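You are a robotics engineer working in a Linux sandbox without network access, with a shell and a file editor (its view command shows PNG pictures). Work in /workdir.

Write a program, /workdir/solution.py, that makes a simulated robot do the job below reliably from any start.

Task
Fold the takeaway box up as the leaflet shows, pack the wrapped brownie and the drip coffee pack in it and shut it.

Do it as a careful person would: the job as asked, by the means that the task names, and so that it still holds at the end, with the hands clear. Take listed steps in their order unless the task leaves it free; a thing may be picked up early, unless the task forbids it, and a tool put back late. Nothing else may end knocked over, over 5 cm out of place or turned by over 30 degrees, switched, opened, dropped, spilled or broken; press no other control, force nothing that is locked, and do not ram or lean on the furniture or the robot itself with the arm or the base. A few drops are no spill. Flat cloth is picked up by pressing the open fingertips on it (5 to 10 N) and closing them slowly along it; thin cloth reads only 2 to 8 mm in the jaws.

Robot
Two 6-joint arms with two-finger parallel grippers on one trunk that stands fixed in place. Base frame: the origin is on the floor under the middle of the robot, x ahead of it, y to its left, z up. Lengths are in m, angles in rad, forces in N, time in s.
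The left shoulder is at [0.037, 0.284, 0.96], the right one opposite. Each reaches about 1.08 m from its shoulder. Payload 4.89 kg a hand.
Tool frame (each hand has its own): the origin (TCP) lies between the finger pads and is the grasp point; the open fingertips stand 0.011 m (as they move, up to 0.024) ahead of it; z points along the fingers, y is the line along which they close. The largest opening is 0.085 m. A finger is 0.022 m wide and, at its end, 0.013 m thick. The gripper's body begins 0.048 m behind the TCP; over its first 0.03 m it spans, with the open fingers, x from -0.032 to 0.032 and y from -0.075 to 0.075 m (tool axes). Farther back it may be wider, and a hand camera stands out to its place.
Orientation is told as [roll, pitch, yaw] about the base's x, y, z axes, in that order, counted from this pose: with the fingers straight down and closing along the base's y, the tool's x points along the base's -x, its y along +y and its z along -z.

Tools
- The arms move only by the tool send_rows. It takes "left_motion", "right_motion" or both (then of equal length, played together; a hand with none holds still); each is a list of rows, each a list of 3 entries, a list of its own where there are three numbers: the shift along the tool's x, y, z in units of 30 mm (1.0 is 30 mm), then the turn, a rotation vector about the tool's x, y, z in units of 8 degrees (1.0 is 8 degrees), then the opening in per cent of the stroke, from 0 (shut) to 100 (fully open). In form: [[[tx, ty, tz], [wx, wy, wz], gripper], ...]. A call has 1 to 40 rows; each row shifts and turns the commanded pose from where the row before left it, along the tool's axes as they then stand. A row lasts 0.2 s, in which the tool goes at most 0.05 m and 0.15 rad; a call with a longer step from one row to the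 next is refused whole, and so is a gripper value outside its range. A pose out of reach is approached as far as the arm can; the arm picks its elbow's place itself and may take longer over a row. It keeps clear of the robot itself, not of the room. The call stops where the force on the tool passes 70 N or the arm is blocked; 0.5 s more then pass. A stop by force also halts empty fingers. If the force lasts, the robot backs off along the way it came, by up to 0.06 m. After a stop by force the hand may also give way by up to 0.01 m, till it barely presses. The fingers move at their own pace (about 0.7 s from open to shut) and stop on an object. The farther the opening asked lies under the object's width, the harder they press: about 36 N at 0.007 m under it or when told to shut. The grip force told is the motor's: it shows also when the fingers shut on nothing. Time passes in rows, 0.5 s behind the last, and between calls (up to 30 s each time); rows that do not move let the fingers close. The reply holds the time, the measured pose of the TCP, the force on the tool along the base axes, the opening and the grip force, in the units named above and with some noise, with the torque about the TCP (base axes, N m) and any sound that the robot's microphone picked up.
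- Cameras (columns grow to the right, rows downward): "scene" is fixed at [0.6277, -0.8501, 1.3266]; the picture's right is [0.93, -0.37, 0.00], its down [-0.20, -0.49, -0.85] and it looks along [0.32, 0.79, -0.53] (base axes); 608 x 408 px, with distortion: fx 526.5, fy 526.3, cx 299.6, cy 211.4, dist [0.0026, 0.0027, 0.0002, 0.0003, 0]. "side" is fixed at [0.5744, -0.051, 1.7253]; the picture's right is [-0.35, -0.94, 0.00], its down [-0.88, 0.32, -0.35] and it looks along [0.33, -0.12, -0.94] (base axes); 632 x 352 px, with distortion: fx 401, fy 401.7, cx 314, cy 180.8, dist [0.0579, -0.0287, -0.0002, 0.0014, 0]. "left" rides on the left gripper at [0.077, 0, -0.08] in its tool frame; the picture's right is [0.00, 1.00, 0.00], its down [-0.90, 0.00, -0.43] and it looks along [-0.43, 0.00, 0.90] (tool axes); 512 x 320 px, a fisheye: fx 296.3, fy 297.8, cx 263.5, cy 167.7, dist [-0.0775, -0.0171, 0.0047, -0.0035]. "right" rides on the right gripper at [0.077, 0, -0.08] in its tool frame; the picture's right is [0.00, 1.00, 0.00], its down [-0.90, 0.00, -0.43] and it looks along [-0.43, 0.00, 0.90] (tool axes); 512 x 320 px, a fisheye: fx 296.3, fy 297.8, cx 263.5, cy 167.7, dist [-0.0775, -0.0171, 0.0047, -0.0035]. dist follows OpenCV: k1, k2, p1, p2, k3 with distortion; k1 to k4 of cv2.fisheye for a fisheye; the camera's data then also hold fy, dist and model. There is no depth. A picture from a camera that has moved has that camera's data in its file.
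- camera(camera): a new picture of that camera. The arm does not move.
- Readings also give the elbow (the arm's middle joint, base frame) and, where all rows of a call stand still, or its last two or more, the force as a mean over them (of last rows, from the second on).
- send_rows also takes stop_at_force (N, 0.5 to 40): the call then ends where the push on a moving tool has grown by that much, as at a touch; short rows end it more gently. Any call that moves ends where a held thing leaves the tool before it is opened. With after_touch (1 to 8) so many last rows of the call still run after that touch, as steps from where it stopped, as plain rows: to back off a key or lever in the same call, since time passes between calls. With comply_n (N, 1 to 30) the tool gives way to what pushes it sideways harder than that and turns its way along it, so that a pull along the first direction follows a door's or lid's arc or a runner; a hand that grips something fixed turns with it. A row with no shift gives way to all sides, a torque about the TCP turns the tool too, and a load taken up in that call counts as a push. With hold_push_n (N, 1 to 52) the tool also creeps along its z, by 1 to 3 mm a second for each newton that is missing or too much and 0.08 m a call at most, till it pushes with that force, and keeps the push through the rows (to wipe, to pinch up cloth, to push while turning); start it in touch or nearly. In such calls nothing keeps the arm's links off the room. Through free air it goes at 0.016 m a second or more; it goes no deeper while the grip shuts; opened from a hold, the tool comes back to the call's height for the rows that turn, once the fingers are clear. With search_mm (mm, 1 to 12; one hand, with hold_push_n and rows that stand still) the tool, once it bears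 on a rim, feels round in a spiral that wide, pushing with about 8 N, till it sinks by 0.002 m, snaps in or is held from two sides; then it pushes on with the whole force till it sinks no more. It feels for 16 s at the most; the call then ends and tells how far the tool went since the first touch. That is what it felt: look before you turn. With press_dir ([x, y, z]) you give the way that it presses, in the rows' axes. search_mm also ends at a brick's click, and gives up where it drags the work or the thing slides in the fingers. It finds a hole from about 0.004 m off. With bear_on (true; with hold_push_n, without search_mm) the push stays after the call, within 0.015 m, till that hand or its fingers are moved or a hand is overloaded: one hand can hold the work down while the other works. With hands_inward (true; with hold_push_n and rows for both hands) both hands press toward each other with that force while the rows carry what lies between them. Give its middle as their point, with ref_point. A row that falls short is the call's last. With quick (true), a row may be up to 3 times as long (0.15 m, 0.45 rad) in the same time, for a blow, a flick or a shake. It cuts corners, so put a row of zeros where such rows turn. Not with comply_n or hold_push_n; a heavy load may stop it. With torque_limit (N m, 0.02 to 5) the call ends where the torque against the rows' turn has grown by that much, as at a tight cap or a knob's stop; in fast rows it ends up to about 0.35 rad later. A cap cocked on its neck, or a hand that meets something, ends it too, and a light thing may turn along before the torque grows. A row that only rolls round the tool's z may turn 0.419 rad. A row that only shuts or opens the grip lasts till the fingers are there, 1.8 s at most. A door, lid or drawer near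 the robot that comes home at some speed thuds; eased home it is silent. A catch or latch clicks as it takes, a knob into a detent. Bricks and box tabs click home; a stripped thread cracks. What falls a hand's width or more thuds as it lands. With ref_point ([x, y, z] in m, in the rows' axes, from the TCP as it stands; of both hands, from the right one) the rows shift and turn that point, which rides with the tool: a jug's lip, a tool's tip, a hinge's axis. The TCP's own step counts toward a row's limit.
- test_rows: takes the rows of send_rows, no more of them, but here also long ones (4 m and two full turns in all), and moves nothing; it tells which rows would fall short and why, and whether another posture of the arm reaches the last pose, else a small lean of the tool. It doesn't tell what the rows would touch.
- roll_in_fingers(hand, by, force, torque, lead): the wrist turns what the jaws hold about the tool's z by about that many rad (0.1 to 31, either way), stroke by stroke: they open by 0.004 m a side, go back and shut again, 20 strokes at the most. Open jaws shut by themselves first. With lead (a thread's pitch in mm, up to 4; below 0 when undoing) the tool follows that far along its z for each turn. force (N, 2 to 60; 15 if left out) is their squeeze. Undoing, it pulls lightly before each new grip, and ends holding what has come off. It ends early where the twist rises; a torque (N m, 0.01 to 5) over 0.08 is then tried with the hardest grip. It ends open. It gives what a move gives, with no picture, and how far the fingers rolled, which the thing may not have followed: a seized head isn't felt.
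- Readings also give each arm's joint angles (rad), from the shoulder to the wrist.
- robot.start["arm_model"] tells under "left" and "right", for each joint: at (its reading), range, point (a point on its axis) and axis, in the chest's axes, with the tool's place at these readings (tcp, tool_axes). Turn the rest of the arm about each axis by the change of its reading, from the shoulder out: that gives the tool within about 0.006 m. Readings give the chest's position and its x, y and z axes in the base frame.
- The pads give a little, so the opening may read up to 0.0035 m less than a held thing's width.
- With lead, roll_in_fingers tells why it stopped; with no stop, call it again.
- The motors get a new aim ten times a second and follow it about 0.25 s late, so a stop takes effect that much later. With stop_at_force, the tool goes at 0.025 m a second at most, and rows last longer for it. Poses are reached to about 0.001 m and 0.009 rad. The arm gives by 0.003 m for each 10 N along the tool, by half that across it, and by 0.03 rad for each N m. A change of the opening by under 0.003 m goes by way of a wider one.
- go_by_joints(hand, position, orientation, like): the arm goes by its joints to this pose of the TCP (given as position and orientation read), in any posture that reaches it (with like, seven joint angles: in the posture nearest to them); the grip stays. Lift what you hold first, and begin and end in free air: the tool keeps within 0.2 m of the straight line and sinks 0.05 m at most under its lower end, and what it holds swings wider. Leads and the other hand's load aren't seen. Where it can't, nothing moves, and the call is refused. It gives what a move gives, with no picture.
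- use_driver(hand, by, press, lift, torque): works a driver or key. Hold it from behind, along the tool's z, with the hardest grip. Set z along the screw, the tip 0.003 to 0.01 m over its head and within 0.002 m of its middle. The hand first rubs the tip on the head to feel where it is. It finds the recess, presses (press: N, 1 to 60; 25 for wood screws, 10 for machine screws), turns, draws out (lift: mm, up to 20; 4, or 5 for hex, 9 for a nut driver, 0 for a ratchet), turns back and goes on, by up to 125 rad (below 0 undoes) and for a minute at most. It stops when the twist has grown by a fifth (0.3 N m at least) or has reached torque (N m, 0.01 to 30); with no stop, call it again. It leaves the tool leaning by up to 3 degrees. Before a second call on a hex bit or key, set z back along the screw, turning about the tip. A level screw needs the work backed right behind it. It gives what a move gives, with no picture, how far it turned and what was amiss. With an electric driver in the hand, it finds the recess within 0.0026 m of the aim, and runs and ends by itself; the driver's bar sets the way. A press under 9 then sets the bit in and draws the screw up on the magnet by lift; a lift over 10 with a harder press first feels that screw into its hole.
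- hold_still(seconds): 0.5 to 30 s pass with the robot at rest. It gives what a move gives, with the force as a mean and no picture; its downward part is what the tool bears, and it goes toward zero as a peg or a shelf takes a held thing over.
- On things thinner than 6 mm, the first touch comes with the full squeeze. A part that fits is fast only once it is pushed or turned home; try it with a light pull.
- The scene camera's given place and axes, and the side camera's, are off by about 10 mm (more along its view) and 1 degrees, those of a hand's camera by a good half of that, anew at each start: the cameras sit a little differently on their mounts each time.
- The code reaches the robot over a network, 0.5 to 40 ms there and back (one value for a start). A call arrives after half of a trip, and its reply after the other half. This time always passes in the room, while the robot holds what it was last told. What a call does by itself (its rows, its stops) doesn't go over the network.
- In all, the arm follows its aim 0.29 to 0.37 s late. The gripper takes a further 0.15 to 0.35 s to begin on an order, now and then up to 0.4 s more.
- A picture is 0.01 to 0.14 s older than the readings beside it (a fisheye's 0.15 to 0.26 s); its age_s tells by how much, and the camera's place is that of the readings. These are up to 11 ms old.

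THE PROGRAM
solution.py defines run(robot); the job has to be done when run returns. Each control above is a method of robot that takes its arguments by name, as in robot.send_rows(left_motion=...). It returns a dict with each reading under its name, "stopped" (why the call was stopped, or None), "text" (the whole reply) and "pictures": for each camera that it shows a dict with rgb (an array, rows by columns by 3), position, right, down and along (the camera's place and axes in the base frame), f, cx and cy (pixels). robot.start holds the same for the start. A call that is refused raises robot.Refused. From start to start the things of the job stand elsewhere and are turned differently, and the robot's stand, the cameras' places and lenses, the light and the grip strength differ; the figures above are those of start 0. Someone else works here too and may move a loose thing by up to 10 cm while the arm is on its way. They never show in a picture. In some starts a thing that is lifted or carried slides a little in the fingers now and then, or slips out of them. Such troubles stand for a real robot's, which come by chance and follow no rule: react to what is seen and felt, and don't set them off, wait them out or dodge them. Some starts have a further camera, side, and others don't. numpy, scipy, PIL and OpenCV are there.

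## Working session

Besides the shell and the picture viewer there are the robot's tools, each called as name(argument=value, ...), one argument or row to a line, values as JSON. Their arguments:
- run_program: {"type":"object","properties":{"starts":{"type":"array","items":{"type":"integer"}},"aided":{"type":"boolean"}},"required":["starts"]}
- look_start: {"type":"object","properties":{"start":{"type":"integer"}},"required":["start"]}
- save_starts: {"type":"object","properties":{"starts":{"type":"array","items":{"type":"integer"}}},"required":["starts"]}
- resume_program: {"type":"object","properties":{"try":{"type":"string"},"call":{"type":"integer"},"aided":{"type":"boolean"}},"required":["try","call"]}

Start 0 reads:
clock: 0.0
left_position: [0.6397, 0.1874, 1.0837]
left_orientation: [0.0, 0.0, 0.0]
left_wrist_force: [-0.4, 0.5, 0.1]
left_torque: [-0.03, -0.04, 0.0]
left_opening: 0.0852
left_grasp_force: 0.0
left_joint angles: [0.166, 0.286, 0.0, 1.391, 1.679, 1.571, 0.166]
left_elbow: [0.1777, 0.3937, 1.3693]
right_position: [0.5612, -0.3119, 1.0103]
right_orientation: [0.0, 0.0, 0.0]
right_wrist_force: [-0.1, -0.2, 0.4]
right_torque: [0.0, 0.01, -0.01]
right_opening: 0.0851
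right_grasp_force: 0.0
right_joint angles: [-0.052, 0.061, 0.0, 1.854, 1.915, 1.571, -0.052]
right_elbow: [0.0883, -0.415, 1.3822]
chest position: [0.0, -0.0002, 0.96]
chest axes: [[1.0, 0.0, 0.0], [0.0, 1.0, 0.0], [0.0, 0.0, 1.0]]
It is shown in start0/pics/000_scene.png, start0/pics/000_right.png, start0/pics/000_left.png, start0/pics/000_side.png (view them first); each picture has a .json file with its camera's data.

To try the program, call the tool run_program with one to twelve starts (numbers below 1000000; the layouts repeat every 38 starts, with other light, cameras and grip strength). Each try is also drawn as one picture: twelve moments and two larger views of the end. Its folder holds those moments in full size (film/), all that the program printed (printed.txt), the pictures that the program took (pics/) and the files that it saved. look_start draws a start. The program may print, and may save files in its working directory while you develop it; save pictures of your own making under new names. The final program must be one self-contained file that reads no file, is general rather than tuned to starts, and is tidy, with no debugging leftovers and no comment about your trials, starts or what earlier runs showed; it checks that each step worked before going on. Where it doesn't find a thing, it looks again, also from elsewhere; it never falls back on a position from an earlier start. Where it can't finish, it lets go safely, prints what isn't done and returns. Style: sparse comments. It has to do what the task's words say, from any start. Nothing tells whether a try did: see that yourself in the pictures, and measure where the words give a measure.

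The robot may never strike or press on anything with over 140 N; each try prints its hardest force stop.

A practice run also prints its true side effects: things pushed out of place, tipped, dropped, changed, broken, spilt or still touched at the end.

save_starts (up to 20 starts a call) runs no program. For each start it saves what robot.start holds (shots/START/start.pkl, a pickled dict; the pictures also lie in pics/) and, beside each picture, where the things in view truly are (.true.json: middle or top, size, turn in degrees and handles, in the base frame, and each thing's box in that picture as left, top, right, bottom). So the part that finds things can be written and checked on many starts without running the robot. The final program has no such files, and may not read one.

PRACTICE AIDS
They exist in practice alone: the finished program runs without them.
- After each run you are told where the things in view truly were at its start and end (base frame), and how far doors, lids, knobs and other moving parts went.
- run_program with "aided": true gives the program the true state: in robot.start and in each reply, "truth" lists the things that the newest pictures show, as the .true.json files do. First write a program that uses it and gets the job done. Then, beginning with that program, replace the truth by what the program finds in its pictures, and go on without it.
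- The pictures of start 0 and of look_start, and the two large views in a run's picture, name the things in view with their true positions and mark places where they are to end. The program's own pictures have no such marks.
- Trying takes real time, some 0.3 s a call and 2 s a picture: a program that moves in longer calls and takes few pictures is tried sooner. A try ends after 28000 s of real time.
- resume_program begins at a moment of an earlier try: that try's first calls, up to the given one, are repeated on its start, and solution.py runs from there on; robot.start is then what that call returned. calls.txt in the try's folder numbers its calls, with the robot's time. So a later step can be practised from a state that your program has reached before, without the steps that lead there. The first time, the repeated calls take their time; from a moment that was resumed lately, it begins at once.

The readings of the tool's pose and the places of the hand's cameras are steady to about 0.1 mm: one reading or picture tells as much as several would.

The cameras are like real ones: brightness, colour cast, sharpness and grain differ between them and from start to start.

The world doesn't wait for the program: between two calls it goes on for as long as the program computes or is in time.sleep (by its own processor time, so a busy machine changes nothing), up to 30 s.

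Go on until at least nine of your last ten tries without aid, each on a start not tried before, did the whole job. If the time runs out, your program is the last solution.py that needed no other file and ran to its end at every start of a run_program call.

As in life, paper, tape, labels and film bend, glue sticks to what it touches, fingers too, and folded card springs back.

```bash
cd /workdir; ls -laR . | head -60; for f in start0/pics/*.json; do echo $f; cat $f; echo; done; nproc; free -g; python3 -c "import numpy, scipy, cv2, PIL; print(numpy.__version__, scipy.__version__, cv2.__version__, PIL.__version__)"; python3 --version
```

```text
.:
total 16
drwxr-xr-x  4 agent agent 4096 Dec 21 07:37 .
drwxr-xr-x 22 root  root  4096 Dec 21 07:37 ..
drwxr-xr-x  2 agent agent 4096 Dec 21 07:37 pics
drwxr-xr-x  3 agent agent 4096 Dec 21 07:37 start0

./pics:
total 8
drwxr-xr-x 2 agent agent 4096 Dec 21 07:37 .
drwxr-xr-x 4 agent agent 4096 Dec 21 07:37 ..

./start0:
total 12
drwxr-xr-x 3 agent agent 4096 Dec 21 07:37 .
drwxr-xr-x 4 agent agent 4096 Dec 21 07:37 ..
drwxr-xr-x 2 agent agent 4096 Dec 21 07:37 pics

./start0/pics:
total 1116
drwxr-xr-x 2 agent agent   4096 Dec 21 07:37 .
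drwxr-xr-x 3 agent agent   4096 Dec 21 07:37 ..
-rw-r--r-- 1 agent agent    269 Jan  1  1970 000_left.json
-rw-r--r-- 1 agent agent 227519 Jan  1  1970 000_left.png
-rw-r--r-- 1 agent agent    273 Jan  1  1970 000_right.json
-rw-r--r-- 1 agent agent 215918 Jan  1  1970 000_right.png
-rw-r--r-- 1 agent agent    276 Jan  1  1970 000_scene.json
-rw-r--r-- 1 agent agent 354574 Jan  1  1970 000_scene.png
-rw-r--r-- 1 agent agent    278 Jan  1  1970 000_side.json
-rw-r--r-- 1 agent agent 313693 Jan  1  1970 000_side.png
start0/pics/000_left.json
{"position": [0.5624, 0.1886, 1.164], "right": [-0.0008, 1.0, -0.0008], "down": [0.9028, 0.001, 0.43], "along": [0.43, -0.0003, -0.9028], "f": 296.3, "cx": 263.5, "cy": 167.7, "fy": 297.8, "dist": [-0.0775, -0.0171, 0.0047, -0.0035], "model": "fisheye", "age_s": 0.173}
start0/pics/000_right.json
{"position": [0.4839, -0.3128, 1.0909], "right": [-0.0011, 1.0, -0.0008], "down": [0.903, 0.0013, 0.4298], "along": [0.4298, -0.0003, -0.903], "f": 296.3, "cx": 263.5, "cy": 167.7, "fy": 297.8, "dist": [-0.0775, -0.0171, 0.0047, -0.0035], "model": "fisheye", "age_s": 0.25}
start0/pics/000_scene.json
{"position": [0.6277, -0.8501, 1.3266], "right": [0.9273, -0.3744, 0.0], "down": [-0.1989, -0.4927, -0.8472], "along": [0.3171, 0.7856, -0.5313], "f": 526.5, "cx": 299.6, "cy": 211.4, "fy": 526.3, "dist": [0.0026, 0.0027, 0.0002, 0.0003, 0], "model": "radial", "age_s": 0.046}
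start0/pics/000_side.json
{"position": [0.5744, -0.051, 1.7253], "right": [-0.3464, -0.9381, 0.0], "down": [-0.8788, 0.3245, -0.3498], "along": [0.3281, -0.1212, -0.9368], "f": 401.0, "cx": 314.0, "cy": 180.8, "fy": 401.7, "dist": [0.0579, -0.0287, -0.0002, 0.0014, 0], "model": "radial", "age_s": 0.027}
2
               total        used        free      shared  buff/cache   available
Mem:               3           0           3           0           0           3
Swap:              0           0           0
2.3.5 1.16.1 4.12.0 12.3.0
Python 3.13.15
```

View /workdir/start0/pics/000_scene.png

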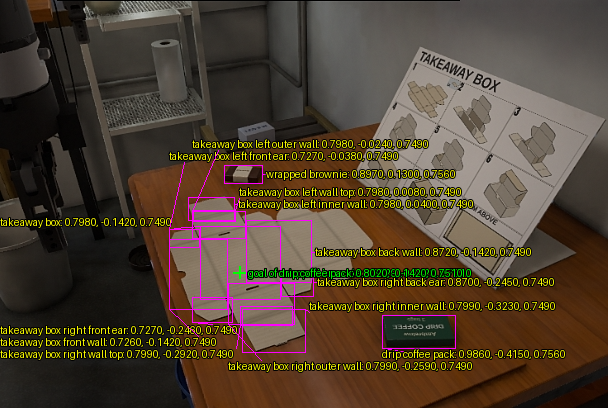

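View /workdir/start0/pics/000_side.png

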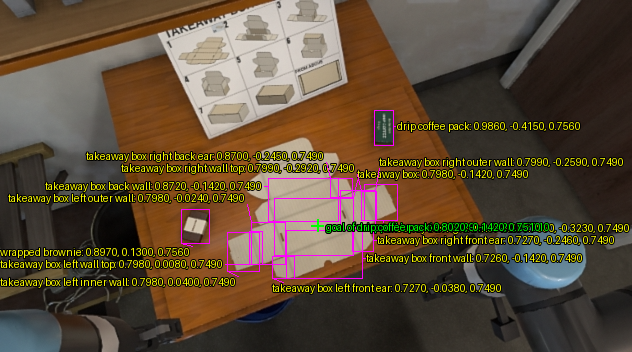

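View /workdir/start0/pics/000_left.png

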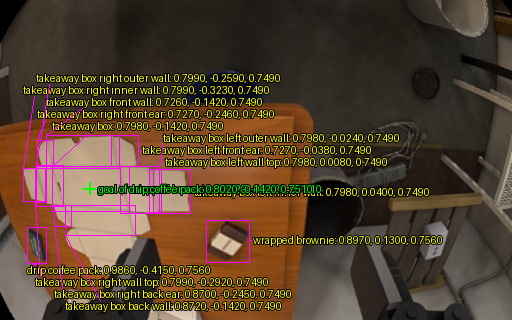

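View /workdir/start0/pics/000_right.png

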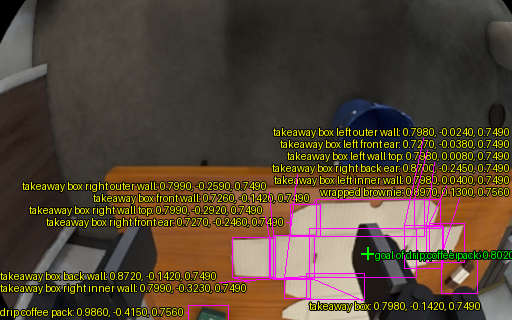

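save_starts(
  starts=[0,1,2,3,4,5,6,7,8,9,10,11,12,13,14,15,16,17,18,19],
)

```text
shots/0: start.pkl, pics/000_scene.true.json, pics/000_right.true.json, pics/000_left.true.json, pics/000_side.true.json
shots/1: start.pkl, pics/000_scene.true.json, pics/000_right.true.json, pics/000_left.true.json, pics/000_side.true.json
shots/2: start.pkl, pics/000_scene.true.json, pics/000_right.true.json, pics/000_left.true.json, pics/000_side.true.json
shots/3: start.pkl, pics/000_scene.true.json, pics/000_right.true.json, pics/000_left.true.json, pics/000_side.true.json
shots/4: start.pkl, pics/000_scene.true.json, pics/000_right.true.json, pics/000_left.true.json, pics/000_side.true.json
shots/5: start.pkl, pics/000_scene.true.json, pics/000_right.true.json, pics/000_left.true.json, pics/000_side.true.json
shots/6: start.pkl, pics/000_scene.true.json, pics/000_right.true.json, pics/000_left.true.json, pics/000_side.true.json
shots/7: start.pkl, pics/000_scene.true.json, pics/000_right.true.json, pics/000_left.true.json, pics/000_side.true.json
shots/8: start.pkl, pics/000_scene.true.json, pics/000_right.true.json, pics/000_left.true.json, pics/000_side.true.json
shots/9: start.pkl, pics/000_scene.true.json, pics/000_right.true.json, pics/000_left.true.json, pics/000_side.true.json
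shots/10: start.pkl, pics/000_scene.true.json, pics/000_right.true.json, pics/000_left.true.json, pics/000_side.true.json
shots/11: start.pkl, pics/000_scene.true.json, pics/000_right.true.json, pics/000_left.true.json, pics/000_side.true.json
shots/12: start.pkl, pics/000_scene.true.json, pics/000_right.true.json, pics/000_left.true.json, pics/000_side.true.json
shots/13: start.pkl, pics/000_scene.true.json, pics/000_right.true.json, pics/000_left.true.json, pics/000_side.true.json
shots/14: start.pkl, pics/000_scene.true.json, pics/000_right.true.json, pics/000_left.true.json, pics/000_side.true.json
shots/15: start.pkl, pics/000_scene.true.json, pics/000_right.true.json, pics/000_left.true.json, pics/000_side.true.json
shots/16: start.pkl, pics/000_scene.true.json, pics/000_right.true.json, pics/000_left.true.json, pics/000_side.true.json
shots/17: start.pkl, pics/000_scene.true.json, pics/000_right.true.json, pics/000_left.true.json, pics/000_side.true.json
shots/18: start.pkl, pics/000_scene.true.json, pics/000_right.true.json, pics/000_left.true.json, pics/000_side.true.json
shots/19: start.pkl, pics/000_scene.true.json, pics/000_right.true.json, pics/000_left.true.json, pics/000_side.true.json
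```

save_starts(
  starts=[20,21,22,23,24,25,26,27,28,29,30,31,32,33,34,35,36,37],
)

```text
shots/20: start.pkl, pics/000_scene.true.json, pics/000_right.true.json, pics/000_left.true.json, pics/000_side.true.json
shots/21: start.pkl, pics/000_scene.true.json, pics/000_right.true.json, pics/000_left.true.json, pics/000_side.true.json
shots/22: start.pkl, pics/000_scene.true.json, pics/000_right.true.json, pics/000_left.true.json, pics/000_side.true.json
shots/23: start.pkl, pics/000_scene.true.json, pics/000_right.true.json, pics/000_left.true.json, pics/000_side.true.json
shots/24: start.pkl, pics/000_scene.true.json, pics/000_right.true.json, pics/000_left.true.json, pics/000_side.true.json
shots/25: start.pkl, pics/000_scene.true.json, pics/000_right.true.json, pics/000_left.true.json, pics/000_side.true.json
shots/26: start.pkl, pics/000_scene.true.json, pics/000_right.true.json, pics/000_left.true.json, pics/000_side.true.json
shots/27: start.pkl, pics/000_scene.true.json, pics/000_right.true.json, pics/000_left.true.json, pics/000_side.true.json
shots/28: start.pkl, pics/000_scene.true.json, pics/000_right.true.json, pics/000_left.true.json, pics/000_side.true.json
shots/29: start.pkl, pics/000_scene.true.json, pics/000_right.true.json, pics/000_left.true.json, pics/000_side.true.json
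shots/30: start.pkl, pics/000_scene.true.json, pics/000_right.true.json, pics/000_left.true.json, pics/000_side.true.json
shots/31: start.pkl, pics/000_scene.true.json, pics/000_right.true.json, pics/000_left.true.json, pics/000_side.true.json
shots/32: start.pkl, pics/000_scene.true.json, pics/000_right.true.json, pics/000_left.true.json, pics/000_side.true.json
shots/33: start.pkl, pics/000_scene.true.json, pics/000_right.true.json, pics/000_left.true.json, pics/000_side.true.json
shots/34: start.pkl, pics/000_scene.true.json, pics/000_right.true.json, pics/000_left.true.json, pics/000_side.true.json
shots/35: start.pkl, pics/000_scene.true.json, pics/000_right.true.json, pics/000_left.true.json, pics/000_side.true.json
shots/36: start.pkl, pics/000_scene.true.json, pics/000_right.true.json, pics/000_left.true.json, pics/000_side.true.json
shots/37: start.pkl, pics/000_scene.true.json, pics/000_right.true.json, pics/000_left.true.json, pics/000_side.true.json
```

```bash
cd /workdir; ls -R shots/0 shots/1; cat shots/0/pics/000_scene.true.json; echo; python3 -c "
import pickle
s=pickle.load(open('shots/0/start.pkl','rb'))
for k,v in s.items():
    if k!='pictures': print(k, v)
for k,v in s['pictures'].items(): print(k, {a:(b if a!='rgb' else b.shape) for a,b in v.items()})
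"
```

```text
shots/0:
pics
start.pkl

shots/0/pics:
000_left.json
000_left.png
000_left.true.json
000_right.json
000_right.png
000_right.true.json
000_scene.json
000_scene.png
000_scene.true.json
000_side.json
000_side.png
000_side.true.json

shots/1:
pics
start.pkl

shots/1/pics:
000_left.json
000_left.png
000_left.true.json
000_right.json
000_right.png
000_right.true.json
000_scene.json
000_scene.png
000_scene.true.json
000_side.json
000_side.png
000_side.true.json
{"time_s": 0.0, "things": [{"name": "takeaway box", "centre": [0.798, -0.142, 0.749], "size": [0.176, 0.088, 0.003], "yaw": -90.0, "tilt": 0, "foot_top_z": [0.748, 0.751], "box": [200, 226, 280, 299]}, {"name": "wrapped brownie", "centre": [0.897, 0.13, 0.756], "size": [0.075, 0.046, 0.017], "yaw": -33.0, "tilt": 0, "foot_top_z": [0.748, 0.765], "box": [224, 165, 262, 183]}, {"name": "takeaway box inside", "top": [0.802, -0.142, 0.751], "size": [0.132, 0.061], "yaw": -90.0}, {"name": "drip coffee pack", "centre": [0.986, -0.415, 0.756], "size": [0.095, 0.048, 0.016], "yaw": 157.0, "tilt": 0, "foot_top_z": [0.748, 0.764], "box": [382, 315, 455, 348]}, {"name": "takeaway box right front ear", "centre": [0.727, -0.246, 0.749], "handles": [[0.731, -0.259, 0.749]], "moves": "turns", "axis": [-1.0, 0.0, 0.0], "pivot": [0.725, -0.227, 0.749], "now": -0.0, "shut_open": [90.0, 0.0], "box": [192, 297, 232, 322]}, {"name": "takeaway box front wall", "centre": [0.726, -0.142, 0.749], "moves": "turns", "axis": [0.0, 1.0, 0.0], "pivot": [0.754, -0.142, 0.749], "now": 0.0, "shut_open": [90.0, 0.0], "box": [169, 239, 227, 309]}, {"name": "takeaway box right inner wall", "centre": [0.799, -0.323, 0.749], "handles": [[0.799, -0.344, 0.749]], "moves": "turns", "axis": [-1.0, 0.0, 0.0], "pivot": [0.799, -0.295, 0.749], "now":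 -0.0, "shut_open": [90.0, 0.0], "box": [242, 309, 305, 352]}, {"name": "takeaway box right wall top", "centre": [0.799, -0.292, 0.749], "moves": "turns", "axis": [-1.0, 0.0, 0.0], "pivot": [0.799, -0.288, 0.749], "now": -0.0, "shut_open": [90.0, 0.0], "box": [240, 306, 292, 325]}, {"name": "takeaway box right outer wall", "centre": [0.799, -0.259, 0.749], "moves": "turns", "axis": [-1.0, 0.0, 0.0], "pivot": [0.799, -0.23, 0.749], "now": 0.0, "shut_open": [90.0, 0.0], "box": [228, 283, 294, 324]}, {"name": "takeaway box left inner wall", "centre": [0.798, 0.04, 0.749], "handles": [[0.798, 0.06, 0.749]], "moves": "turns", "axis": [1.0, 0.0, 0.0], "pivot": [0.798, 0.011, 0.749], "now": -0.0, "shut_open": [90.0, 0.0], "box": [188, 197, 234, 220]}, {"name": "takeaway box right back ear", "centre": [0.87, -0.245, 0.749], "handles": [[0.866, -0.258, 0.749]], "moves": "turns", "axis": [-1.0, 0.0, 0.0], "pivot": [0.872, -0.226, 0.749], "now": 0.0, "shut_open": [90.0, 0.0], "box": [281, 272, 313, 296]}, {"name": "takeaway box left wall top", "centre": [0.798, 0.008, 0.749], "moves": "turns", "axis": [1.0, 0.0, 0.0], "pivot": [0.798, 0.005, 0.749], "now": -0.0, "shut_open": [90.0, 0.0], "box": [193, 210, 235, 221]}, {"name": "takeaway box left front ear", "centre": [0.727, -0.038, 0.749], "handles": [[0.73, -0.025, 0.749]], "moves": "turns", "axis": [1.0, 0.0, 0.0], "pivot": [0.724, -0.057, 0.749], "now": -0.0, "shut_open": [90.0, 0.0], "box": [169, 229, 199, 247]}, {"name": "takeaway box left outer wall", "centre": [0.798, -0.024, 0.749], "moves": "turns", "axis": [1.0, 0.0, 0.0], "pivot": [0.798, -0.053, 0.749], "now": 0.0, "shut_open": [90.0, 0.0], "box": [192, 211, 245, 238]}, {"name": "takeaway box back wall", "centre": [0.872, -0.142, 0.749], "moves": "turns", "axis": [0.0,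 -1.0, 0.0], "pivot": [0.842, -0.142, 0.749], "now": -0.0, "shut_open": [90.0, 0.0], "box": [246, 220, 311, 282]}]}
stopped None
text clock: 0.0
left_position: [0.6397, 0.1874, 1.0837]
left_orientation: [0.0, 0.0, 0.0]
left_wrist_force: [-0.4, 0.5, 0.1]
left_torque: [-0.03, -0.04, 0.0]
left_opening: 0.0852
left_grasp_force: 0.0
left_joint angles: [0.166, 0.286, 0.0, 1.391, 1.679, 1.571, 0.166]
left_elbow: [0.1777, 0.3937, 1.3693]
right_position: [0.5612, -0.3119, 1.0103]
right_orientation: [0.0, 0.0, 0.0]
right_wrist_force: [-0.1, -0.2, 0.4]
right_torque: [0.0, 0.01, -0.01]
right_opening: 0.0851
right_grasp_force: 0.0
right_joint angles: [-0.052, 0.061, 0.0, 1.854, 1.915, 1.571, -0.052]
right_elbow: [0.0883, -0.415, 1.3822]
chest position: [0.0, -0.0002, 0.96]
chest axes: [[1.0, 0.0, 0.0], [0.0, 1.0, 0.0], [0.0, 0.0, 1.0]]
clock 0.0
left_position [0.6397, 0.1874, 1.0837]
left_orientation [0.0, 0.0, 0.0]
left_wrist_force [-0.4, 0.5, 0.1]
left_torque [-0.03, -0.04, 0.0]
left_opening 0.0852
left_grasp_force 0.0
left_joint angles [0.166, 0.286, 0.0, 1.391, 1.679, 1.571, 0.166]
left_elbow [0.1777, 0.3937, 1.3693]
right_position [0.5612, -0.3119, 1.0103]
right_orientation [0.0, 0.0, 0.0]
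right_wrist_force [-0.1, -0.2, 0.4]
right_torque [0.0, 0.01, -0.01]
right_opening 0.0851
right_grasp_force 0.0
right_joint angles [-0.052, 0.061, 0.0, 1.854, 1.915, 1.571, -0.052]
right_elbow [0.0883, -0.415, 1.3822]
chest position [0.0, -0.0002, 0.96]
chest axes [[1.0, 0.0, 0.0], [0.0, 1.0, 0.0], [0.0, 0.0, 1.0]]
arm_model {'left': {'at': [0.16511, 0.28693, 0.0, 1.39138, 1.67831, 1.5708, 0.16511], 'range': [[-2.96706, 2.96706], [-1.65806, 1.95477], [0.0, 0.0], [0.03491, 2.86234], [-1.15192, 4.76475], [-2.96706, 2.96706], [-3.05433, 3.05433]], 'point': [[0.06, 0.42, 0.0], [0.0373, 0.2839, 0.0], [0.0373, 0.2839, 0.0], [0.1775, 0.3933, 0.4076], [0.5619, 0.3293, 0.3656], [0.5411, 0.204, 0.3656], [0.6397, 0.1876, 0.2656]], 'axis': [[0.0, 0.0, -1.0], [0.1643, 0.9864, 0.0], [0.0, 0.0, 0.0], [0.1643, 0.9864, 0.0], [-0.1643, -0.9864, 0.0], [0.9864, -0.1643, 0.0], [0.0, 0.0, 1.0]], 'slides': [False, False, False, False, False, False, False], 'tcp': [0.6397, 0.1876, 0.1236], 'tool_axes': [[-1.0, 0.0, 0.0], [0.0, 1.0, 0.0], [0.0, 0.0, -1.0]]}, 'right': {'at': [-0.05184, 0.06074, 0.0, 1.85302, 1.91375, 1.5708, -0.05184], 'range': [[-2.96706, 2.96706], [-1.65806, 1.95477], [0.0, 0.0], [0.03491, 2.86234], [-1.15192, 4.76475], [-2.96706, 2.96706], [-3.05433, 3.05433]], 'point': [[0.06, -0.42, 0.0], [0.0672, -0.2822, 0.0], [0.0672, -0.2822, 0.0], [0.0861, -0.4144, 0.4242], [0.4548, -0.4335, 0.2924], [0.4614, -0.3067, 0.2924], [0.5612, -0.3119, 0.1924]], 'axis': [[0.0, 0.0, 1.0], [0.0518, 0.9987, 0.0], [0.0, 0.0, 0.0], [0.0518, 0.9987, 0.0], [-0.0518, -0.9987, 0.0], [-0.9987, 0.0518, 0.0], [-0.0001, 0.0, -1.0]], 'slides': [False, False, False, False, False, False, False], 'tcp': [0.5612, -0.3119, 0.0503], 'tool_axes': [[-1.0, 0.0, 0.0001], [0.0, 1.0, 0.0], [-0.0001, 0.0, -1.0]]}}
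scene {'position': array([ 0.6277, -0.8501,  1.3266]), 'right': array([ 0.9273, -0.3744,  0.    ]), 'down': array([-0.1989, -0.4927, -0.8472]), 'along': array([ 0.3171,  0.7856, -0.5313]), 'f': 526.5, 'cx': 299.6, 'cy': 211.4, 'fy': 526.3, 'dist': array([0.0026, 0.0027, 0.0002, 0.0003, 0.    ]), 'model': 'radial', 'age_s': 0.046, 'rgb': (408, 608, 3)}
right {'position': array([ 0.4839, -0.3128,  1.0909]), 'right': array([-1.1e-03,  1.0e+00, -8.0e-04]), 'down': array([0.903 , 0.0013, 0.4298]), 'along': array([ 4.298e-01, -3.000e-04, -9.030e-01]), 'f': 296.3, 'cx': 263.5, 'cy': 167.7, 'fy': 297.8, 'dist': array([-0.0775, -0.0171,  0.0047, -0.0035]), 'model': 'fisheye', 'age_s': 0.25, 'rgb': (320, 512, 3)}
left {'position': array([0.5624, 0.1886, 1.164 ]), 'right': array([-8.e-04,  1.e+00, -8.e-04]), 'down': array([0.9028, 0.001 , 0.43  ]), 'along': array([ 4.300e-01, -3.000e-04, -9.028e-01]), 'f': 296.3, 'cx': 263.5, 'cy': 167.7, 'fy': 297.8, 'dist': array([-0.0775, -0.0171,  0.0047, -0.0035]), 'model': 'fisheye', 'age_s': 0.173, 'rgb': (320, 512, 3)}
side {'position': array([ 0.5744, -0.051 ,  1.7253]), 'right': array([-0.3464, -0.9381,  0.    ]), 'down': array([-0.8788,  0.3245, -0.3498]), 'along': array([ 0.3281, -0.1212, -0.9368]), 'f': 401.0, 'cx': 314.0, 'cy': 180.8, 'fy': 401.7, 'dist': array([ 0.0579, -0.0287, -0.0002,  0.0014,  0.    ]), 'model': 'radial', 'age_s': 0.027, 'rgb': (352, 632, 3)}
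```

```bash
cd /workdir; mkdir -p v; cat > tools.py <<'EOF'
import json, pickle, glob, os
import numpy as np, cv2
from PIL import Image
def truth(s):
    d={}
    for f in glob.glob(f'shots/{s}/pics/*.true.json'):
        for t in json.load(open(f))['things']: d[t['name']]=t
    return d
def up(path,out,k=2,crop=None):
    im=Image.open(path)
    if crop: im=im.crop(crop)
    im.resize((int(im.width*k),int(im.height*k)),Image.LANCZOS).save(out)
def sheet(paths,out,cols=3,k=1.0):
    ims=[Image.open(p).convert('RGB') if isinstance(p,str) else Image.fromarray(p) for p in paths]
    w=max(i.width for i in ims); h=max(i.height for i in ims)
    w=int(w*k);h=int(h*k)
    S=Image.new('RGB',(w*cols,h*((len(ims)+cols-1)//cols)))
    for n,i in enumerate(ims):
        S.paste(i.resize((int(i.width*k),int(i.height*k)),Image.LANCZOS),(n%cols*w,n//cols*h))
    S.save(out)
EOF
python3 -c "
from tools import *
for s in range(38):
    d=truth(s); st=pickle.load(open(f'shots/{s}/start.pkl','rb'))
    b=d['takeaway box']
    items=[(k,v['centre'],v['size'],v['yaw']) for k,v in d.items() if not k.startswith('takeaway')]
    print(s,b['centre'],b['size'],b['yaw'],d['takeaway box inside']['size'] if 'takeaway box inside' in d else None,items, list(st['pictures']), len(d))
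up('shots/0/pics/000_scene.png','v/a.png',2.5)
"
```

```text
0 [0.798, -0.142, 0.749] [0.176, 0.088, 0.003] -90.0 [0.132, 0.061] [('wrapped brownie', [0.897, 0.13, 0.756], [0.075, 0.046, 0.017], -33.0), ('drip coffee pack', [0.986, -0.415, 0.756], [0.095, 0.048, 0.016], 157.0)] ['scene', 'right', 'left', 'side'] 15
1 [0.629, -0.205, 0.749] [0.176, 0.088, 0.003] -45.0 [0.132, 0.061] [('wrapped brownie', [0.475, 0.031, 0.756], [0.075, 0.046, 0.017], 77.0), ('drip coffee pack', [0.917, -0.178, 0.756], [0.095, 0.048, 0.016], -150.0)] ['scene', 'right', 'left', 'side'] 16
2 [0.75, -0.04, 0.749] [0.176, 0.088, 0.003] -90.0 [0.132, 0.061] [('wrapped brownie', [0.855, 0.251, 0.756], [0.075, 0.046, 0.017], 109.0), ('drip coffee pack', [0.904, -0.25, 0.756], [0.095, 0.048, 0.016], -167.0)] ['scene', 'right', 'left', 'side'] 16
3 [0.749, -0.042, 0.749] [0.176, 0.088, 0.003] -90.0 [0.132, 0.061] [('wrapped brownie', [0.93, 0.197, 0.756], [0.075, 0.046, 0.017], -26.0), ('drip coffee pack', [0.842, -0.31, 0.756], [0.095, 0.048, 0.016], 5.0)] ['scene', 'right', 'left', 'side'] 9
4 [0.7, -0.134, 0.749] [0.176, 0.088, 0.003] -45.0 [0.132, 0.061] [('wrapped brownie', [0.652, 0.172, 0.756], [0.075, 0.046, 0.017], 13.0), ('drip coffee pack', [0.974, -0.125, 0.756], [0.095, 0.048, 0.016], 54.0), ('box board', [0.76, -0.074, 0.744], [0.76, 0.42, 0.008], -45.0), ('rental dock leaflet', [0.473, 0.536, 1.418], [0.42, 0.193, 0.265], -45.0)] ['scene', 'right', 'left', 'side'] 16
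5 [0.75, -0.04, 0.749] [0.176, 0.088, 0.003] -90.0 [0.132, 0.061] [('wrapped brownie', [0.889, 0.197, 0.756], [0.075, 0.046, 0.017], -171.0), ('drip coffee pack', [0.899, -0.322, 0.756], [0.095, 0.048, 0.016], 82.0)] ['scene', 'right', 'left', 'side'] 16
6 [0.75, 0.06, 0.749] [0.176, 0.088, 0.003] -90.0 [0.132, 0.061] [('wrapped brownie', [0.937, 0.242, 0.756], [0.075, 0.046, 0.017], 83.0), ('drip coffee pack', [0.937, -0.161, 0.756], [0.095, 0.048, 0.016], 70.0)] ['scene', 'right', 'left', 'side'] 14
7 [0.757, -0.005, 0.749] [0.176, 0.088, 0.003] -70.0 [0.132, 0.061] [('wrapped brownie', [0.834, 0.246, 0.756], [0.075, 0.046, 0.017], -16.0), ('drip coffee pack', [0.865, -0.306, 0.756], [0.095, 0.048, 0.016], -132.0)] ['scene', 'right', 'left', 'side'] 12
8 [0.832, 0.004, 0.749] [0.176, 0.088, 0.003] 139.0 [0.132, 0.061] [('wrapped brownie', [0.89, 0.211, 0.756], [0.075, 0.046, 0.017], -96.0), ('drip coffee pack', [0.869, -0.306, 0.756], [0.095, 0.048, 0.016], -152.0)] ['scene', 'right', 'left', 'side'] 16
9 [0.743, 0.062, 0.749] [0.176, 0.088, 0.003] -89.0 [0.132, 0.061] [('wrapped brownie', [0.857, 0.238, 0.756], [0.075, 0.046, 0.017], -18.0), ('drip coffee pack', [0.94, -0.194, 0.756], [0.095, 0.048, 0.016], -95.0)] ['scene', 'right', 'left', 'side'] 16
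10 [0.77, -0.066, 0.749] [0.176, 0.088, 0.003] -72.0 [0.132, 0.061] [('wrapped brownie', [0.806, 0.243, 0.756], [0.075, 0.046, 0.017], -91.0), ('drip coffee pack', [0.942, -0.233, 0.756], [0.095, 0.048, 0.016], 12.0), ('box board', [0.835, -0.04, 0.744], [0.76, 0.42, 0.008], -90.0)] ['scene', 'right', 'left', 'side'] 16
11 [0.75, -0.09, 0.749] [0.176, 0.088, 0.003] -90.0 [0.132, 0.061] [('wrapped brownie', [0.939, 0.178, 0.756], [0.075, 0.046, 0.017], -28.0), ('drip coffee pack', [0.948, -0.281, 0.756], [0.095, 0.048, 0.016], 161.0), ('box board', [0.835, -0.09, 0.744], [0.76, 0.42, 0.008], -90.0)] ['scene', 'right', 'left', 'side'] 16
12 [0.742, -0.038, 0.749] [0.176, 0.088, 0.003] -89.0 [0.132, 0.061] [('wrapped brownie', [0.787, 0.227, 0.756], [0.075, 0.046, 0.017], 133.0), ('drip coffee pack', [0.957, -0.276, 0.756], [0.095, 0.048, 0.016], -115.0)] ['scene', 'right', 'left', 'side'] 16
13 [0.793, -0.139, 0.749] [0.176, 0.088, 0.003] -91.0 [0.132, 0.061] [('wrapped brownie', [0.886, 0.155, 0.756], [0.075, 0.046, 0.017], -86.0), ('drip coffee pack', [0.993, -0.352, 0.756], [0.095, 0.048, 0.016], -73.0), ('box board', [0.878, -0.141, 0.744], [0.76, 0.42, 0.008], -91.0)] ['scene', 'right', 'left', 'side'] 16
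14 [0.737, 0.058, 0.749] [0.176, 0.088, 0.003] -90.0 [0.132, 0.061] [('wrapped brownie', [0.815, 0.349, 0.756], [0.075, 0.046, 0.017], 152.0), ('drip coffee pack', [0.889, -0.171, 0.756], [0.095, 0.048, 0.016], 144.0)] ['scene', 'right', 'left', 'side'] 16
15 [0.75, 0.01, 0.749] [0.176, 0.088, 0.003] -90.0 [0.132, 0.061] [('wrapped brownie', [0.909, 0.29, 0.756], [0.075, 0.046, 0.017], -110.0), ('drip coffee pack', [0.838, -0.266, 0.756], [0.095, 0.048, 0.016], 121.0)] ['scene', 'right', 'left', 'side'] 16
16 [0.8, 0.01, 0.749] [0.176, 0.088, 0.003] -90.0 [0.132, 0.061] [('wrapped brownie', [1.013, 0.208, 0.756], [0.075, 0.046, 0.017], -128.0), ('drip coffee pack', [0.921, -0.247, 0.756], [0.095, 0.048, 0.016], 37.0)] ['scene', 'right', 'left', 'side'] 16
17 [0.746, -0.034, 0.749] [0.176, 0.088, 0.003] -89.0 [0.132, 0.061] [('wrapped brownie', [0.842, 0.249, 0.756], [0.075, 0.046, 0.017], 123.0), ('drip coffee pack', [0.854, -0.259, 0.756], [0.095, 0.048, 0.016], -1.0)] ['scene', 'right', 'left', 'side'] 16
18 [0.744, 0.049, 0.749] [0.176, 0.088, 0.003] -90.0 [0.132, 0.061] [('wrapped brownie', [0.884, 0.277, 0.756], [0.075, 0.046, 0.017], 175.0), ('drip coffee pack', [0.928, -0.188, 0.756], [0.095, 0.048, 0.016], 155.0), ('box board', [0.829, 0.049, 0.744], [0.76, 0.42, 0.008], -90.0)] ['scene', 'right', 'left', 'side'] 16
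19 [0.8, 0.01, 0.749] [0.176, 0.088, 0.003] -90.0 [0.132, 0.061] [('wrapped brownie', [0.872, 0.296, 0.756], [0.075, 0.046, 0.017], -9.0), ('drip coffee pack', [0.992, -0.231, 0.756], [0.095, 0.048, 0.016], 104.0)] ['scene', 'right', 'left', 'side'] 10
20 [0.75, 0.06, 0.749] [0.176, 0.088, 0.003] -90.0 [0.132, 0.061] [('wrapped brownie', [0.957, 0.269, 0.756], [0.075, 0.046, 0.017], -82.0), ('drip coffee pack', [0.864, -0.208, 0.756], [0.095, 0.048, 0.016], 149.0)] ['scene', 'right', 'left', 'side'] 16
21 [0.747, 0.04, 0.749] [0.176, 0.088, 0.003] -84.0 [0.132, 0.061] [('wrapped brownie', [0.967, 0.276, 0.756], [0.075, 0.046, 0.017], 149.0), ('drip coffee pack', [0.864, -0.237, 0.756], [0.095, 0.048, 0.016], -170.0), ('box board', [0.835, 0.06, 0.744], [0.76, 0.42, 0.008], -90.0)] ['scene', 'right', 'left', 'side'] 15
22 [0.75, -0.04, 0.749] [0.176, 0.088, 0.003] -90.0 [0.132, 0.061] [('wrapped brownie', [0.934, 0.233, 0.756], [0.075, 0.046, 0.017], 59.0), ('drip coffee pack', [0.897, -0.31, 0.756], [0.095, 0.048, 0.016], -106.0)] ['scene', 'right', 'left', 'side'] 16
23 [0.75, 0.01, 0.749] [0.176, 0.088, 0.003] -90.0 [0.132, 0.061] [('wrapped brownie', [0.885, 0.276, 0.756], [0.075, 0.046, 0.017], -91.0), ('drip coffee pack', [0.939, -0.258, 0.756], [0.095, 0.048, 0.016], -31.0)] ['scene', 'right', 'left', 'side'] 16
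24 [0.75, -0.14, 0.749] [0.176, 0.088, 0.003] -90.0 [0.132, 0.061] [('wrapped brownie', [0.91, 0.095, 0.756], [0.075, 0.046, 0.017], -130.0), ('drip coffee pack', [0.933, -0.352, 0.756], [0.095, 0.048, 0.016], -79.0)] ['scene', 'right', 'left', 'side'] 10
25 [0.8, 0.01, 0.749] [0.176, 0.088, 0.003] -90.0 [0.132, 0.061] [('wrapped brownie', [0.879, 0.241, 0.756], [0.075, 0.046, 0.017], 92.0), ('drip coffee pack', [0.961, -0.259, 0.756], [0.095, 0.048, 0.016], 174.0)] ['scene', 'right', 'left', 'side'] 14
26 [0.74, 0.063, 0.749] [0.176, 0.088, 0.003] -91.0 [0.132, 0.061] [('wrapped brownie', [0.9, 0.287, 0.756], [0.075, 0.046, 0.017], 39.0), ('drip coffee pack', [0.887, -0.214, 0.756], [0.095, 0.048, 0.016], -82.0)] ['scene', 'right', 'left', 'side'] 16
27 [0.75, -0.043, 0.749] [0.176, 0.088, 0.003] -90.0 [0.132, 0.061] [('wrapped brownie', [0.853, 0.209, 0.756], [0.075, 0.046, 0.017], -124.0), ('drip coffee pack', [0.911, -0.264, 0.756], [0.095, 0.048, 0.016], 98.0)] ['scene', 'right', 'left', 'side'] 16
28 [0.719, 0.041, 0.749] [0.176, 0.088, 0.003] -91.0 [0.132, 0.061] [('wrapped brownie', [0.904, 0.273, 0.756], [0.075, 0.046, 0.017], 32.0), ('drip coffee pack', [0.886, -0.198, 0.756], [0.095, 0.048, 0.016], -60.0)] ['scene', 'right', 'left', 'side'] 11
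29 [0.75, -0.14, 0.749] [0.176, 0.088, 0.003] -90.0 [0.132, 0.061] [('wrapped brownie', [0.918, 0.102, 0.756], [0.075, 0.046, 0.017], -161.0), ('drip coffee pack', [0.896, -0.404, 0.756], [0.095, 0.048, 0.016], 58.0)] ['scene', 'right', 'left', 'side'] 16
30 [0.75, -0.04, 0.749] [0.176, 0.088, 0.003] -90.0 [0.132, 0.061] [('wrapped brownie', [0.882, 0.231, 0.756], [0.075, 0.046, 0.017], 107.0), ('drip coffee pack', [0.966, -0.238, 0.756], [0.095, 0.048, 0.016], 86.0)] ['scene', 'right', 'left', 'side'] 10
31 [0.8, 0.01, 0.749] [0.176, 0.088, 0.003] -90.0 [0.132, 0.061] [('wrapped brownie', [0.894, 0.208, 0.756], [0.075, 0.046, 0.017], 94.0), ('drip coffee pack', [1.021, -0.182, 0.756], [0.095, 0.048, 0.016], 1.0)] ['scene', 'right', 'left', 'side'] 15
32 [0.748, -0.033, 0.749] [0.176, 0.088, 0.003] -89.0 [0.132, 0.061] [('wrapped brownie', [0.928, 0.172, 0.756], [0.075, 0.046, 0.017], -9.0), ('drip coffee pack', [0.847, -0.313, 0.756], [0.095, 0.048, 0.016], -109.0)] ['scene', 'right', 'left', 'side'] 16
33 [0.8, -0.04, 0.749] [0.176, 0.088, 0.003] -90.0 [0.132, 0.061] [('wrapped brownie', [0.942, 0.249, 0.756], [0.075, 0.046, 0.017], -133.0), ('drip coffee pack', [0.997, -0.259, 0.756], [0.095, 0.048, 0.016], 19.0)] ['scene', 'right', 'left', 'side'] 15
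34 [0.743, 0.047, 0.749] [0.176, 0.088, 0.003] -90.0 [0.132, 0.061] [('wrapped brownie', [0.883, 0.265, 0.756], [0.075, 0.046, 0.017], -79.0), ('drip coffee pack', [0.891, -0.178, 0.756], [0.095, 0.048, 0.016], 166.0)] ['scene', 'right', 'left', 'side'] 16
35 [0.75, -0.14, 0.749] [0.176, 0.088, 0.003] -90.0 [0.132, 0.061] [('wrapped brownie', [0.905, 0.073, 0.756], [0.075, 0.046, 0.017], 100.0), ('drip coffee pack', [0.923, -0.422, 0.756], [0.095, 0.048, 0.016], 78.0)] ['scene', 'right', 'left', 'side'] 16
36 [0.75, 0.06, 0.749] [0.176, 0.088, 0.003] -90.0 [0.132, 0.061] [('wrapped brownie', [0.847, 0.301, 0.756], [0.075, 0.046, 0.017], -111.0), ('drip coffee pack', [0.848, -0.23, 0.756], [0.095, 0.048, 0.016], 80.0)] ['scene', 'right', 'left', 'side'] 16
37 [0.75, -0.09, 0.749] [0.176, 0.088, 0.003] -90.0 [0.132, 0.061] [('wrapped brownie', [0.866, 0.148, 0.756], [0.075, 0.046, 0.017], -152.0), ('drip coffee pack', [0.923, -0.287, 0.756], [0.095, 0.048, 0.016], 164.0)] ['scene', 'right', 'left', 'side'] 15
```

View /workdir/v/a.png

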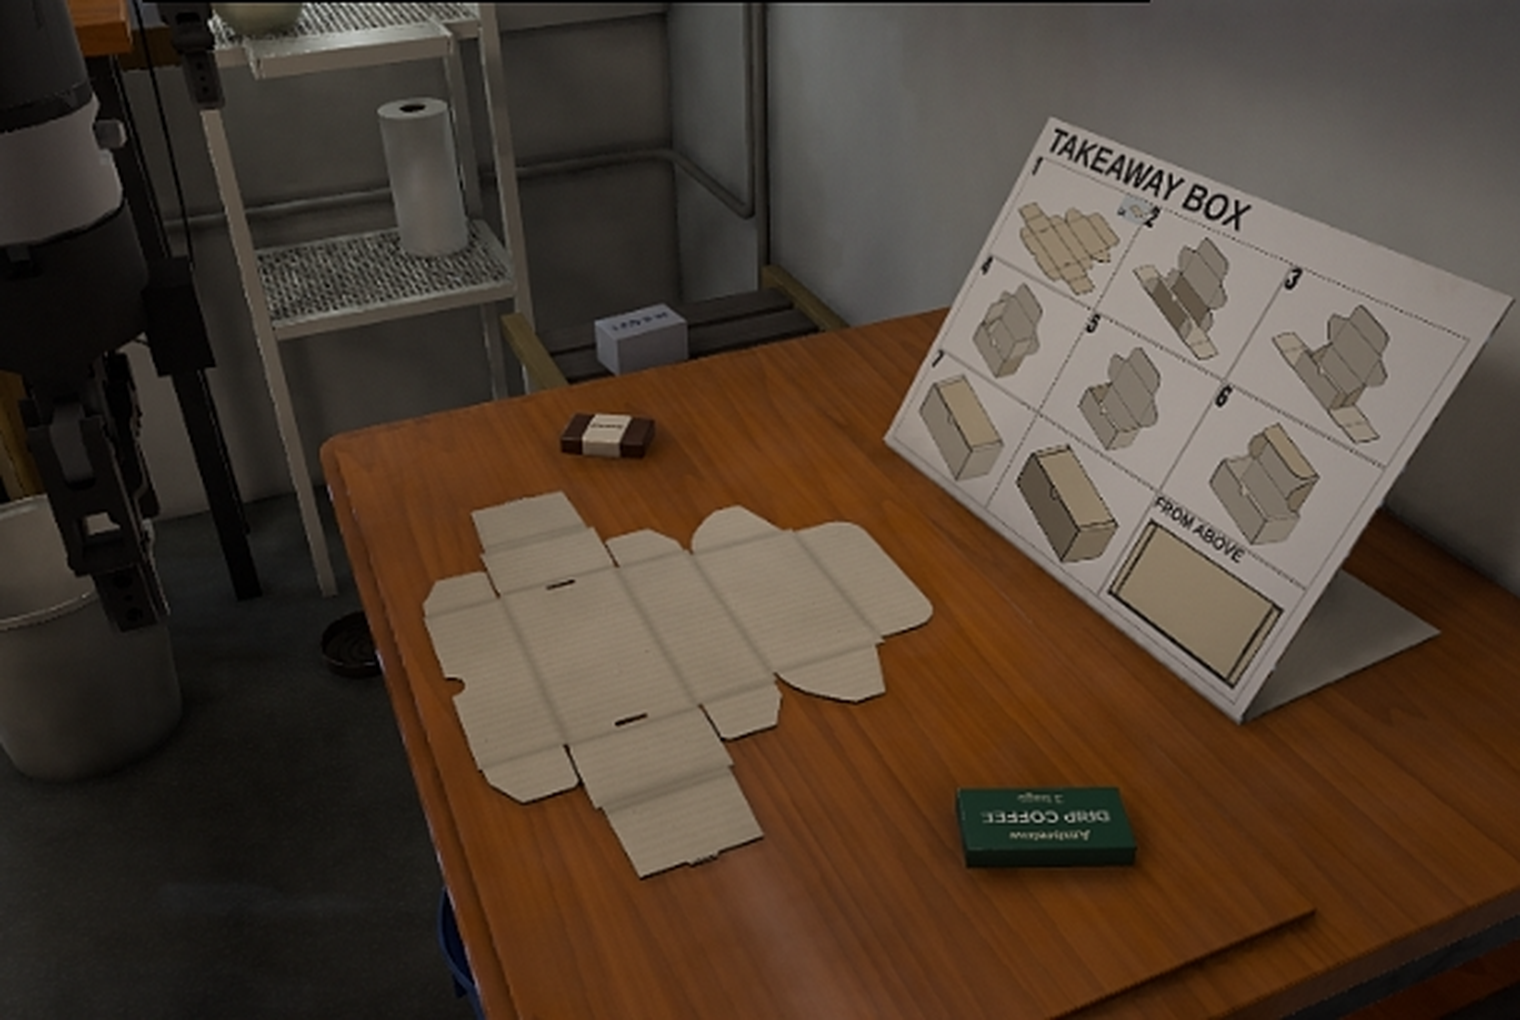

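```bash
cd /workdir; python3 -c "
from tools import *
sheet([f'shots/{s}/pics/000_scene.png' for s in range(0,12)],'v/a.png',3,1.0)
sheet([f'shots/{s}/pics/000_side.png' for s in range(0,12)],'v/b.png',3,1.0)
d=truth(2)
for k,v in d.items(): print({a:b for a,b in v.items() if a!='box'})
"
```

```text
{'name': 'takeaway box', 'centre': [0.75, -0.04, 0.749], 'size': [0.176, 0.088, 0.003], 'yaw': -90.0, 'tilt': 0, 'foot_top_z': [0.748, 0.751]}
{'name': 'wrapped brownie', 'centre': [0.855, 0.251, 0.756], 'size': [0.075, 0.046, 0.017], 'yaw': 109.0, 'tilt': 0, 'foot_top_z': [0.748, 0.765]}
{'name': 'takeaway box inside', 'top': [0.754, -0.04, 0.751], 'size': [0.132, 0.061], 'yaw': -90.0}
{'name': 'drip coffee pack', 'centre': [0.904, -0.25, 0.756], 'size': [0.095, 0.048, 0.016], 'yaw': -167.0, 'tilt': 0, 'foot_top_z': [0.748, 0.764]}
{'name': 'takeaway box left inner wall', 'centre': [0.75, 0.141, 0.749], 'handles': [[0.75, 0.162, 0.749]], 'moves': 'turns', 'axis': [1.0, 0.0, 0.0], 'pivot': [0.75, 0.113, 0.749], 'now': -0.0, 'shut_open': [90.0, 0.0]}
{'name': 'takeaway box left wall top', 'centre': [0.75, 0.11, 0.749], 'moves': 'turns', 'axis': [1.0, 0.0, 0.0], 'pivot': [0.75, 0.106, 0.749], 'now': -0.0, 'shut_open': [90.0, 0.0]}
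{'name': 'takeaway box left front ear', 'centre': [0.679, 0.064, 0.749], 'handles': [[0.682, 0.077, 0.749]], 'moves': 'turns', 'axis': [1.0, 0.0, 0.0], 'pivot': [0.676, 0.045, 0.749], 'now': -0.0, 'shut_open': [90.0, 0.0]}
{'name': 'takeaway box right inner wall', 'centre': [0.75, -0.221, 0.749], 'handles': [[0.75, -0.242, 0.749]], 'moves': 'turns', 'axis': [-1.0, 0.0, 0.0], 'pivot': [0.75, -0.193, 0.749], 'now': -0.0, 'shut_open': [90.0, 0.0]}
{'name': 'takeaway box left outer wall', 'centre': [0.75, 0.078, 0.749], 'moves': 'turns', 'axis': [1.0, 0.0, 0.0], 'pivot': [0.75, 0.048, 0.749], 'now': 0.0, 'shut_open': [90.0, 0.0]}
{'name': 'takeaway box right front ear', 'centre': [0.679, -0.144, 0.749], 'handles': [[0.682, -0.157, 0.749]], 'moves': 'turns', 'axis': [-1.0, 0.0, 0.0], 'pivot': [0.676, -0.125, 0.749], 'now': -0.0, 'shut_open': [90.0, 0.0]}
{'name': 'takeaway box right wall top', 'centre': [0.75, -0.19, 0.749], 'moves': 'turns', 'axis': [-1.0, 0.0, 0.0], 'pivot': [0.75, -0.186, 0.749], 'now': -0.0, 'shut_open': [90.0, 0.0]}
{'name': 'takeaway box right outer wall', 'centre': [0.75, -0.158, 0.749], 'moves': 'turns', 'axis': [-1.0, 0.0, 0.0], 'pivot': [0.75, -0.128, 0.749], 'now': 0.0, 'shut_open': [90.0, 0.0]}
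{'name': 'takeaway box left back ear', 'centre': [0.821, 0.064, 0.749], 'handles': [[0.818, 0.077, 0.749]], 'moves': 'turns', 'axis': [1.0, 0.0, 0.0], 'pivot': [0.824, 0.045, 0.749], 'now': 0.0, 'shut_open': [90.0, 0.0]}
{'name': 'takeaway box right back ear', 'centre': [0.821, -0.144, 0.749], 'handles': [[0.818, -0.157, 0.749]], 'moves': 'turns', 'axis': [-1.0, 0.0, 0.0], 'pivot': [0.824, -0.125, 0.749], 'now': 0.0, 'shut_open': [90.0, 0.0]}
{'name': 'takeaway box front wall', 'centre': [0.677, -0.04, 0.749], 'moves': 'turns', 'axis': [0.0, 1.0, 0.0], 'pivot': [0.706, -0.04, 0.749], 'now': 0.0, 'shut_open': [90.0, 0.0]}
{'name': 'takeaway box left lid wing', 'centre': [0.894, 0.058, 0.749], 'handles': [[0.902, 0.078, 0.749]], 'moves': 'turns', 'axis': [1.0, 0.0, 0.0], 'pivot': [0.893, 0.037, 0.749], 'now': 0.0, 'shut_open': [90.0, 0.0]}
```

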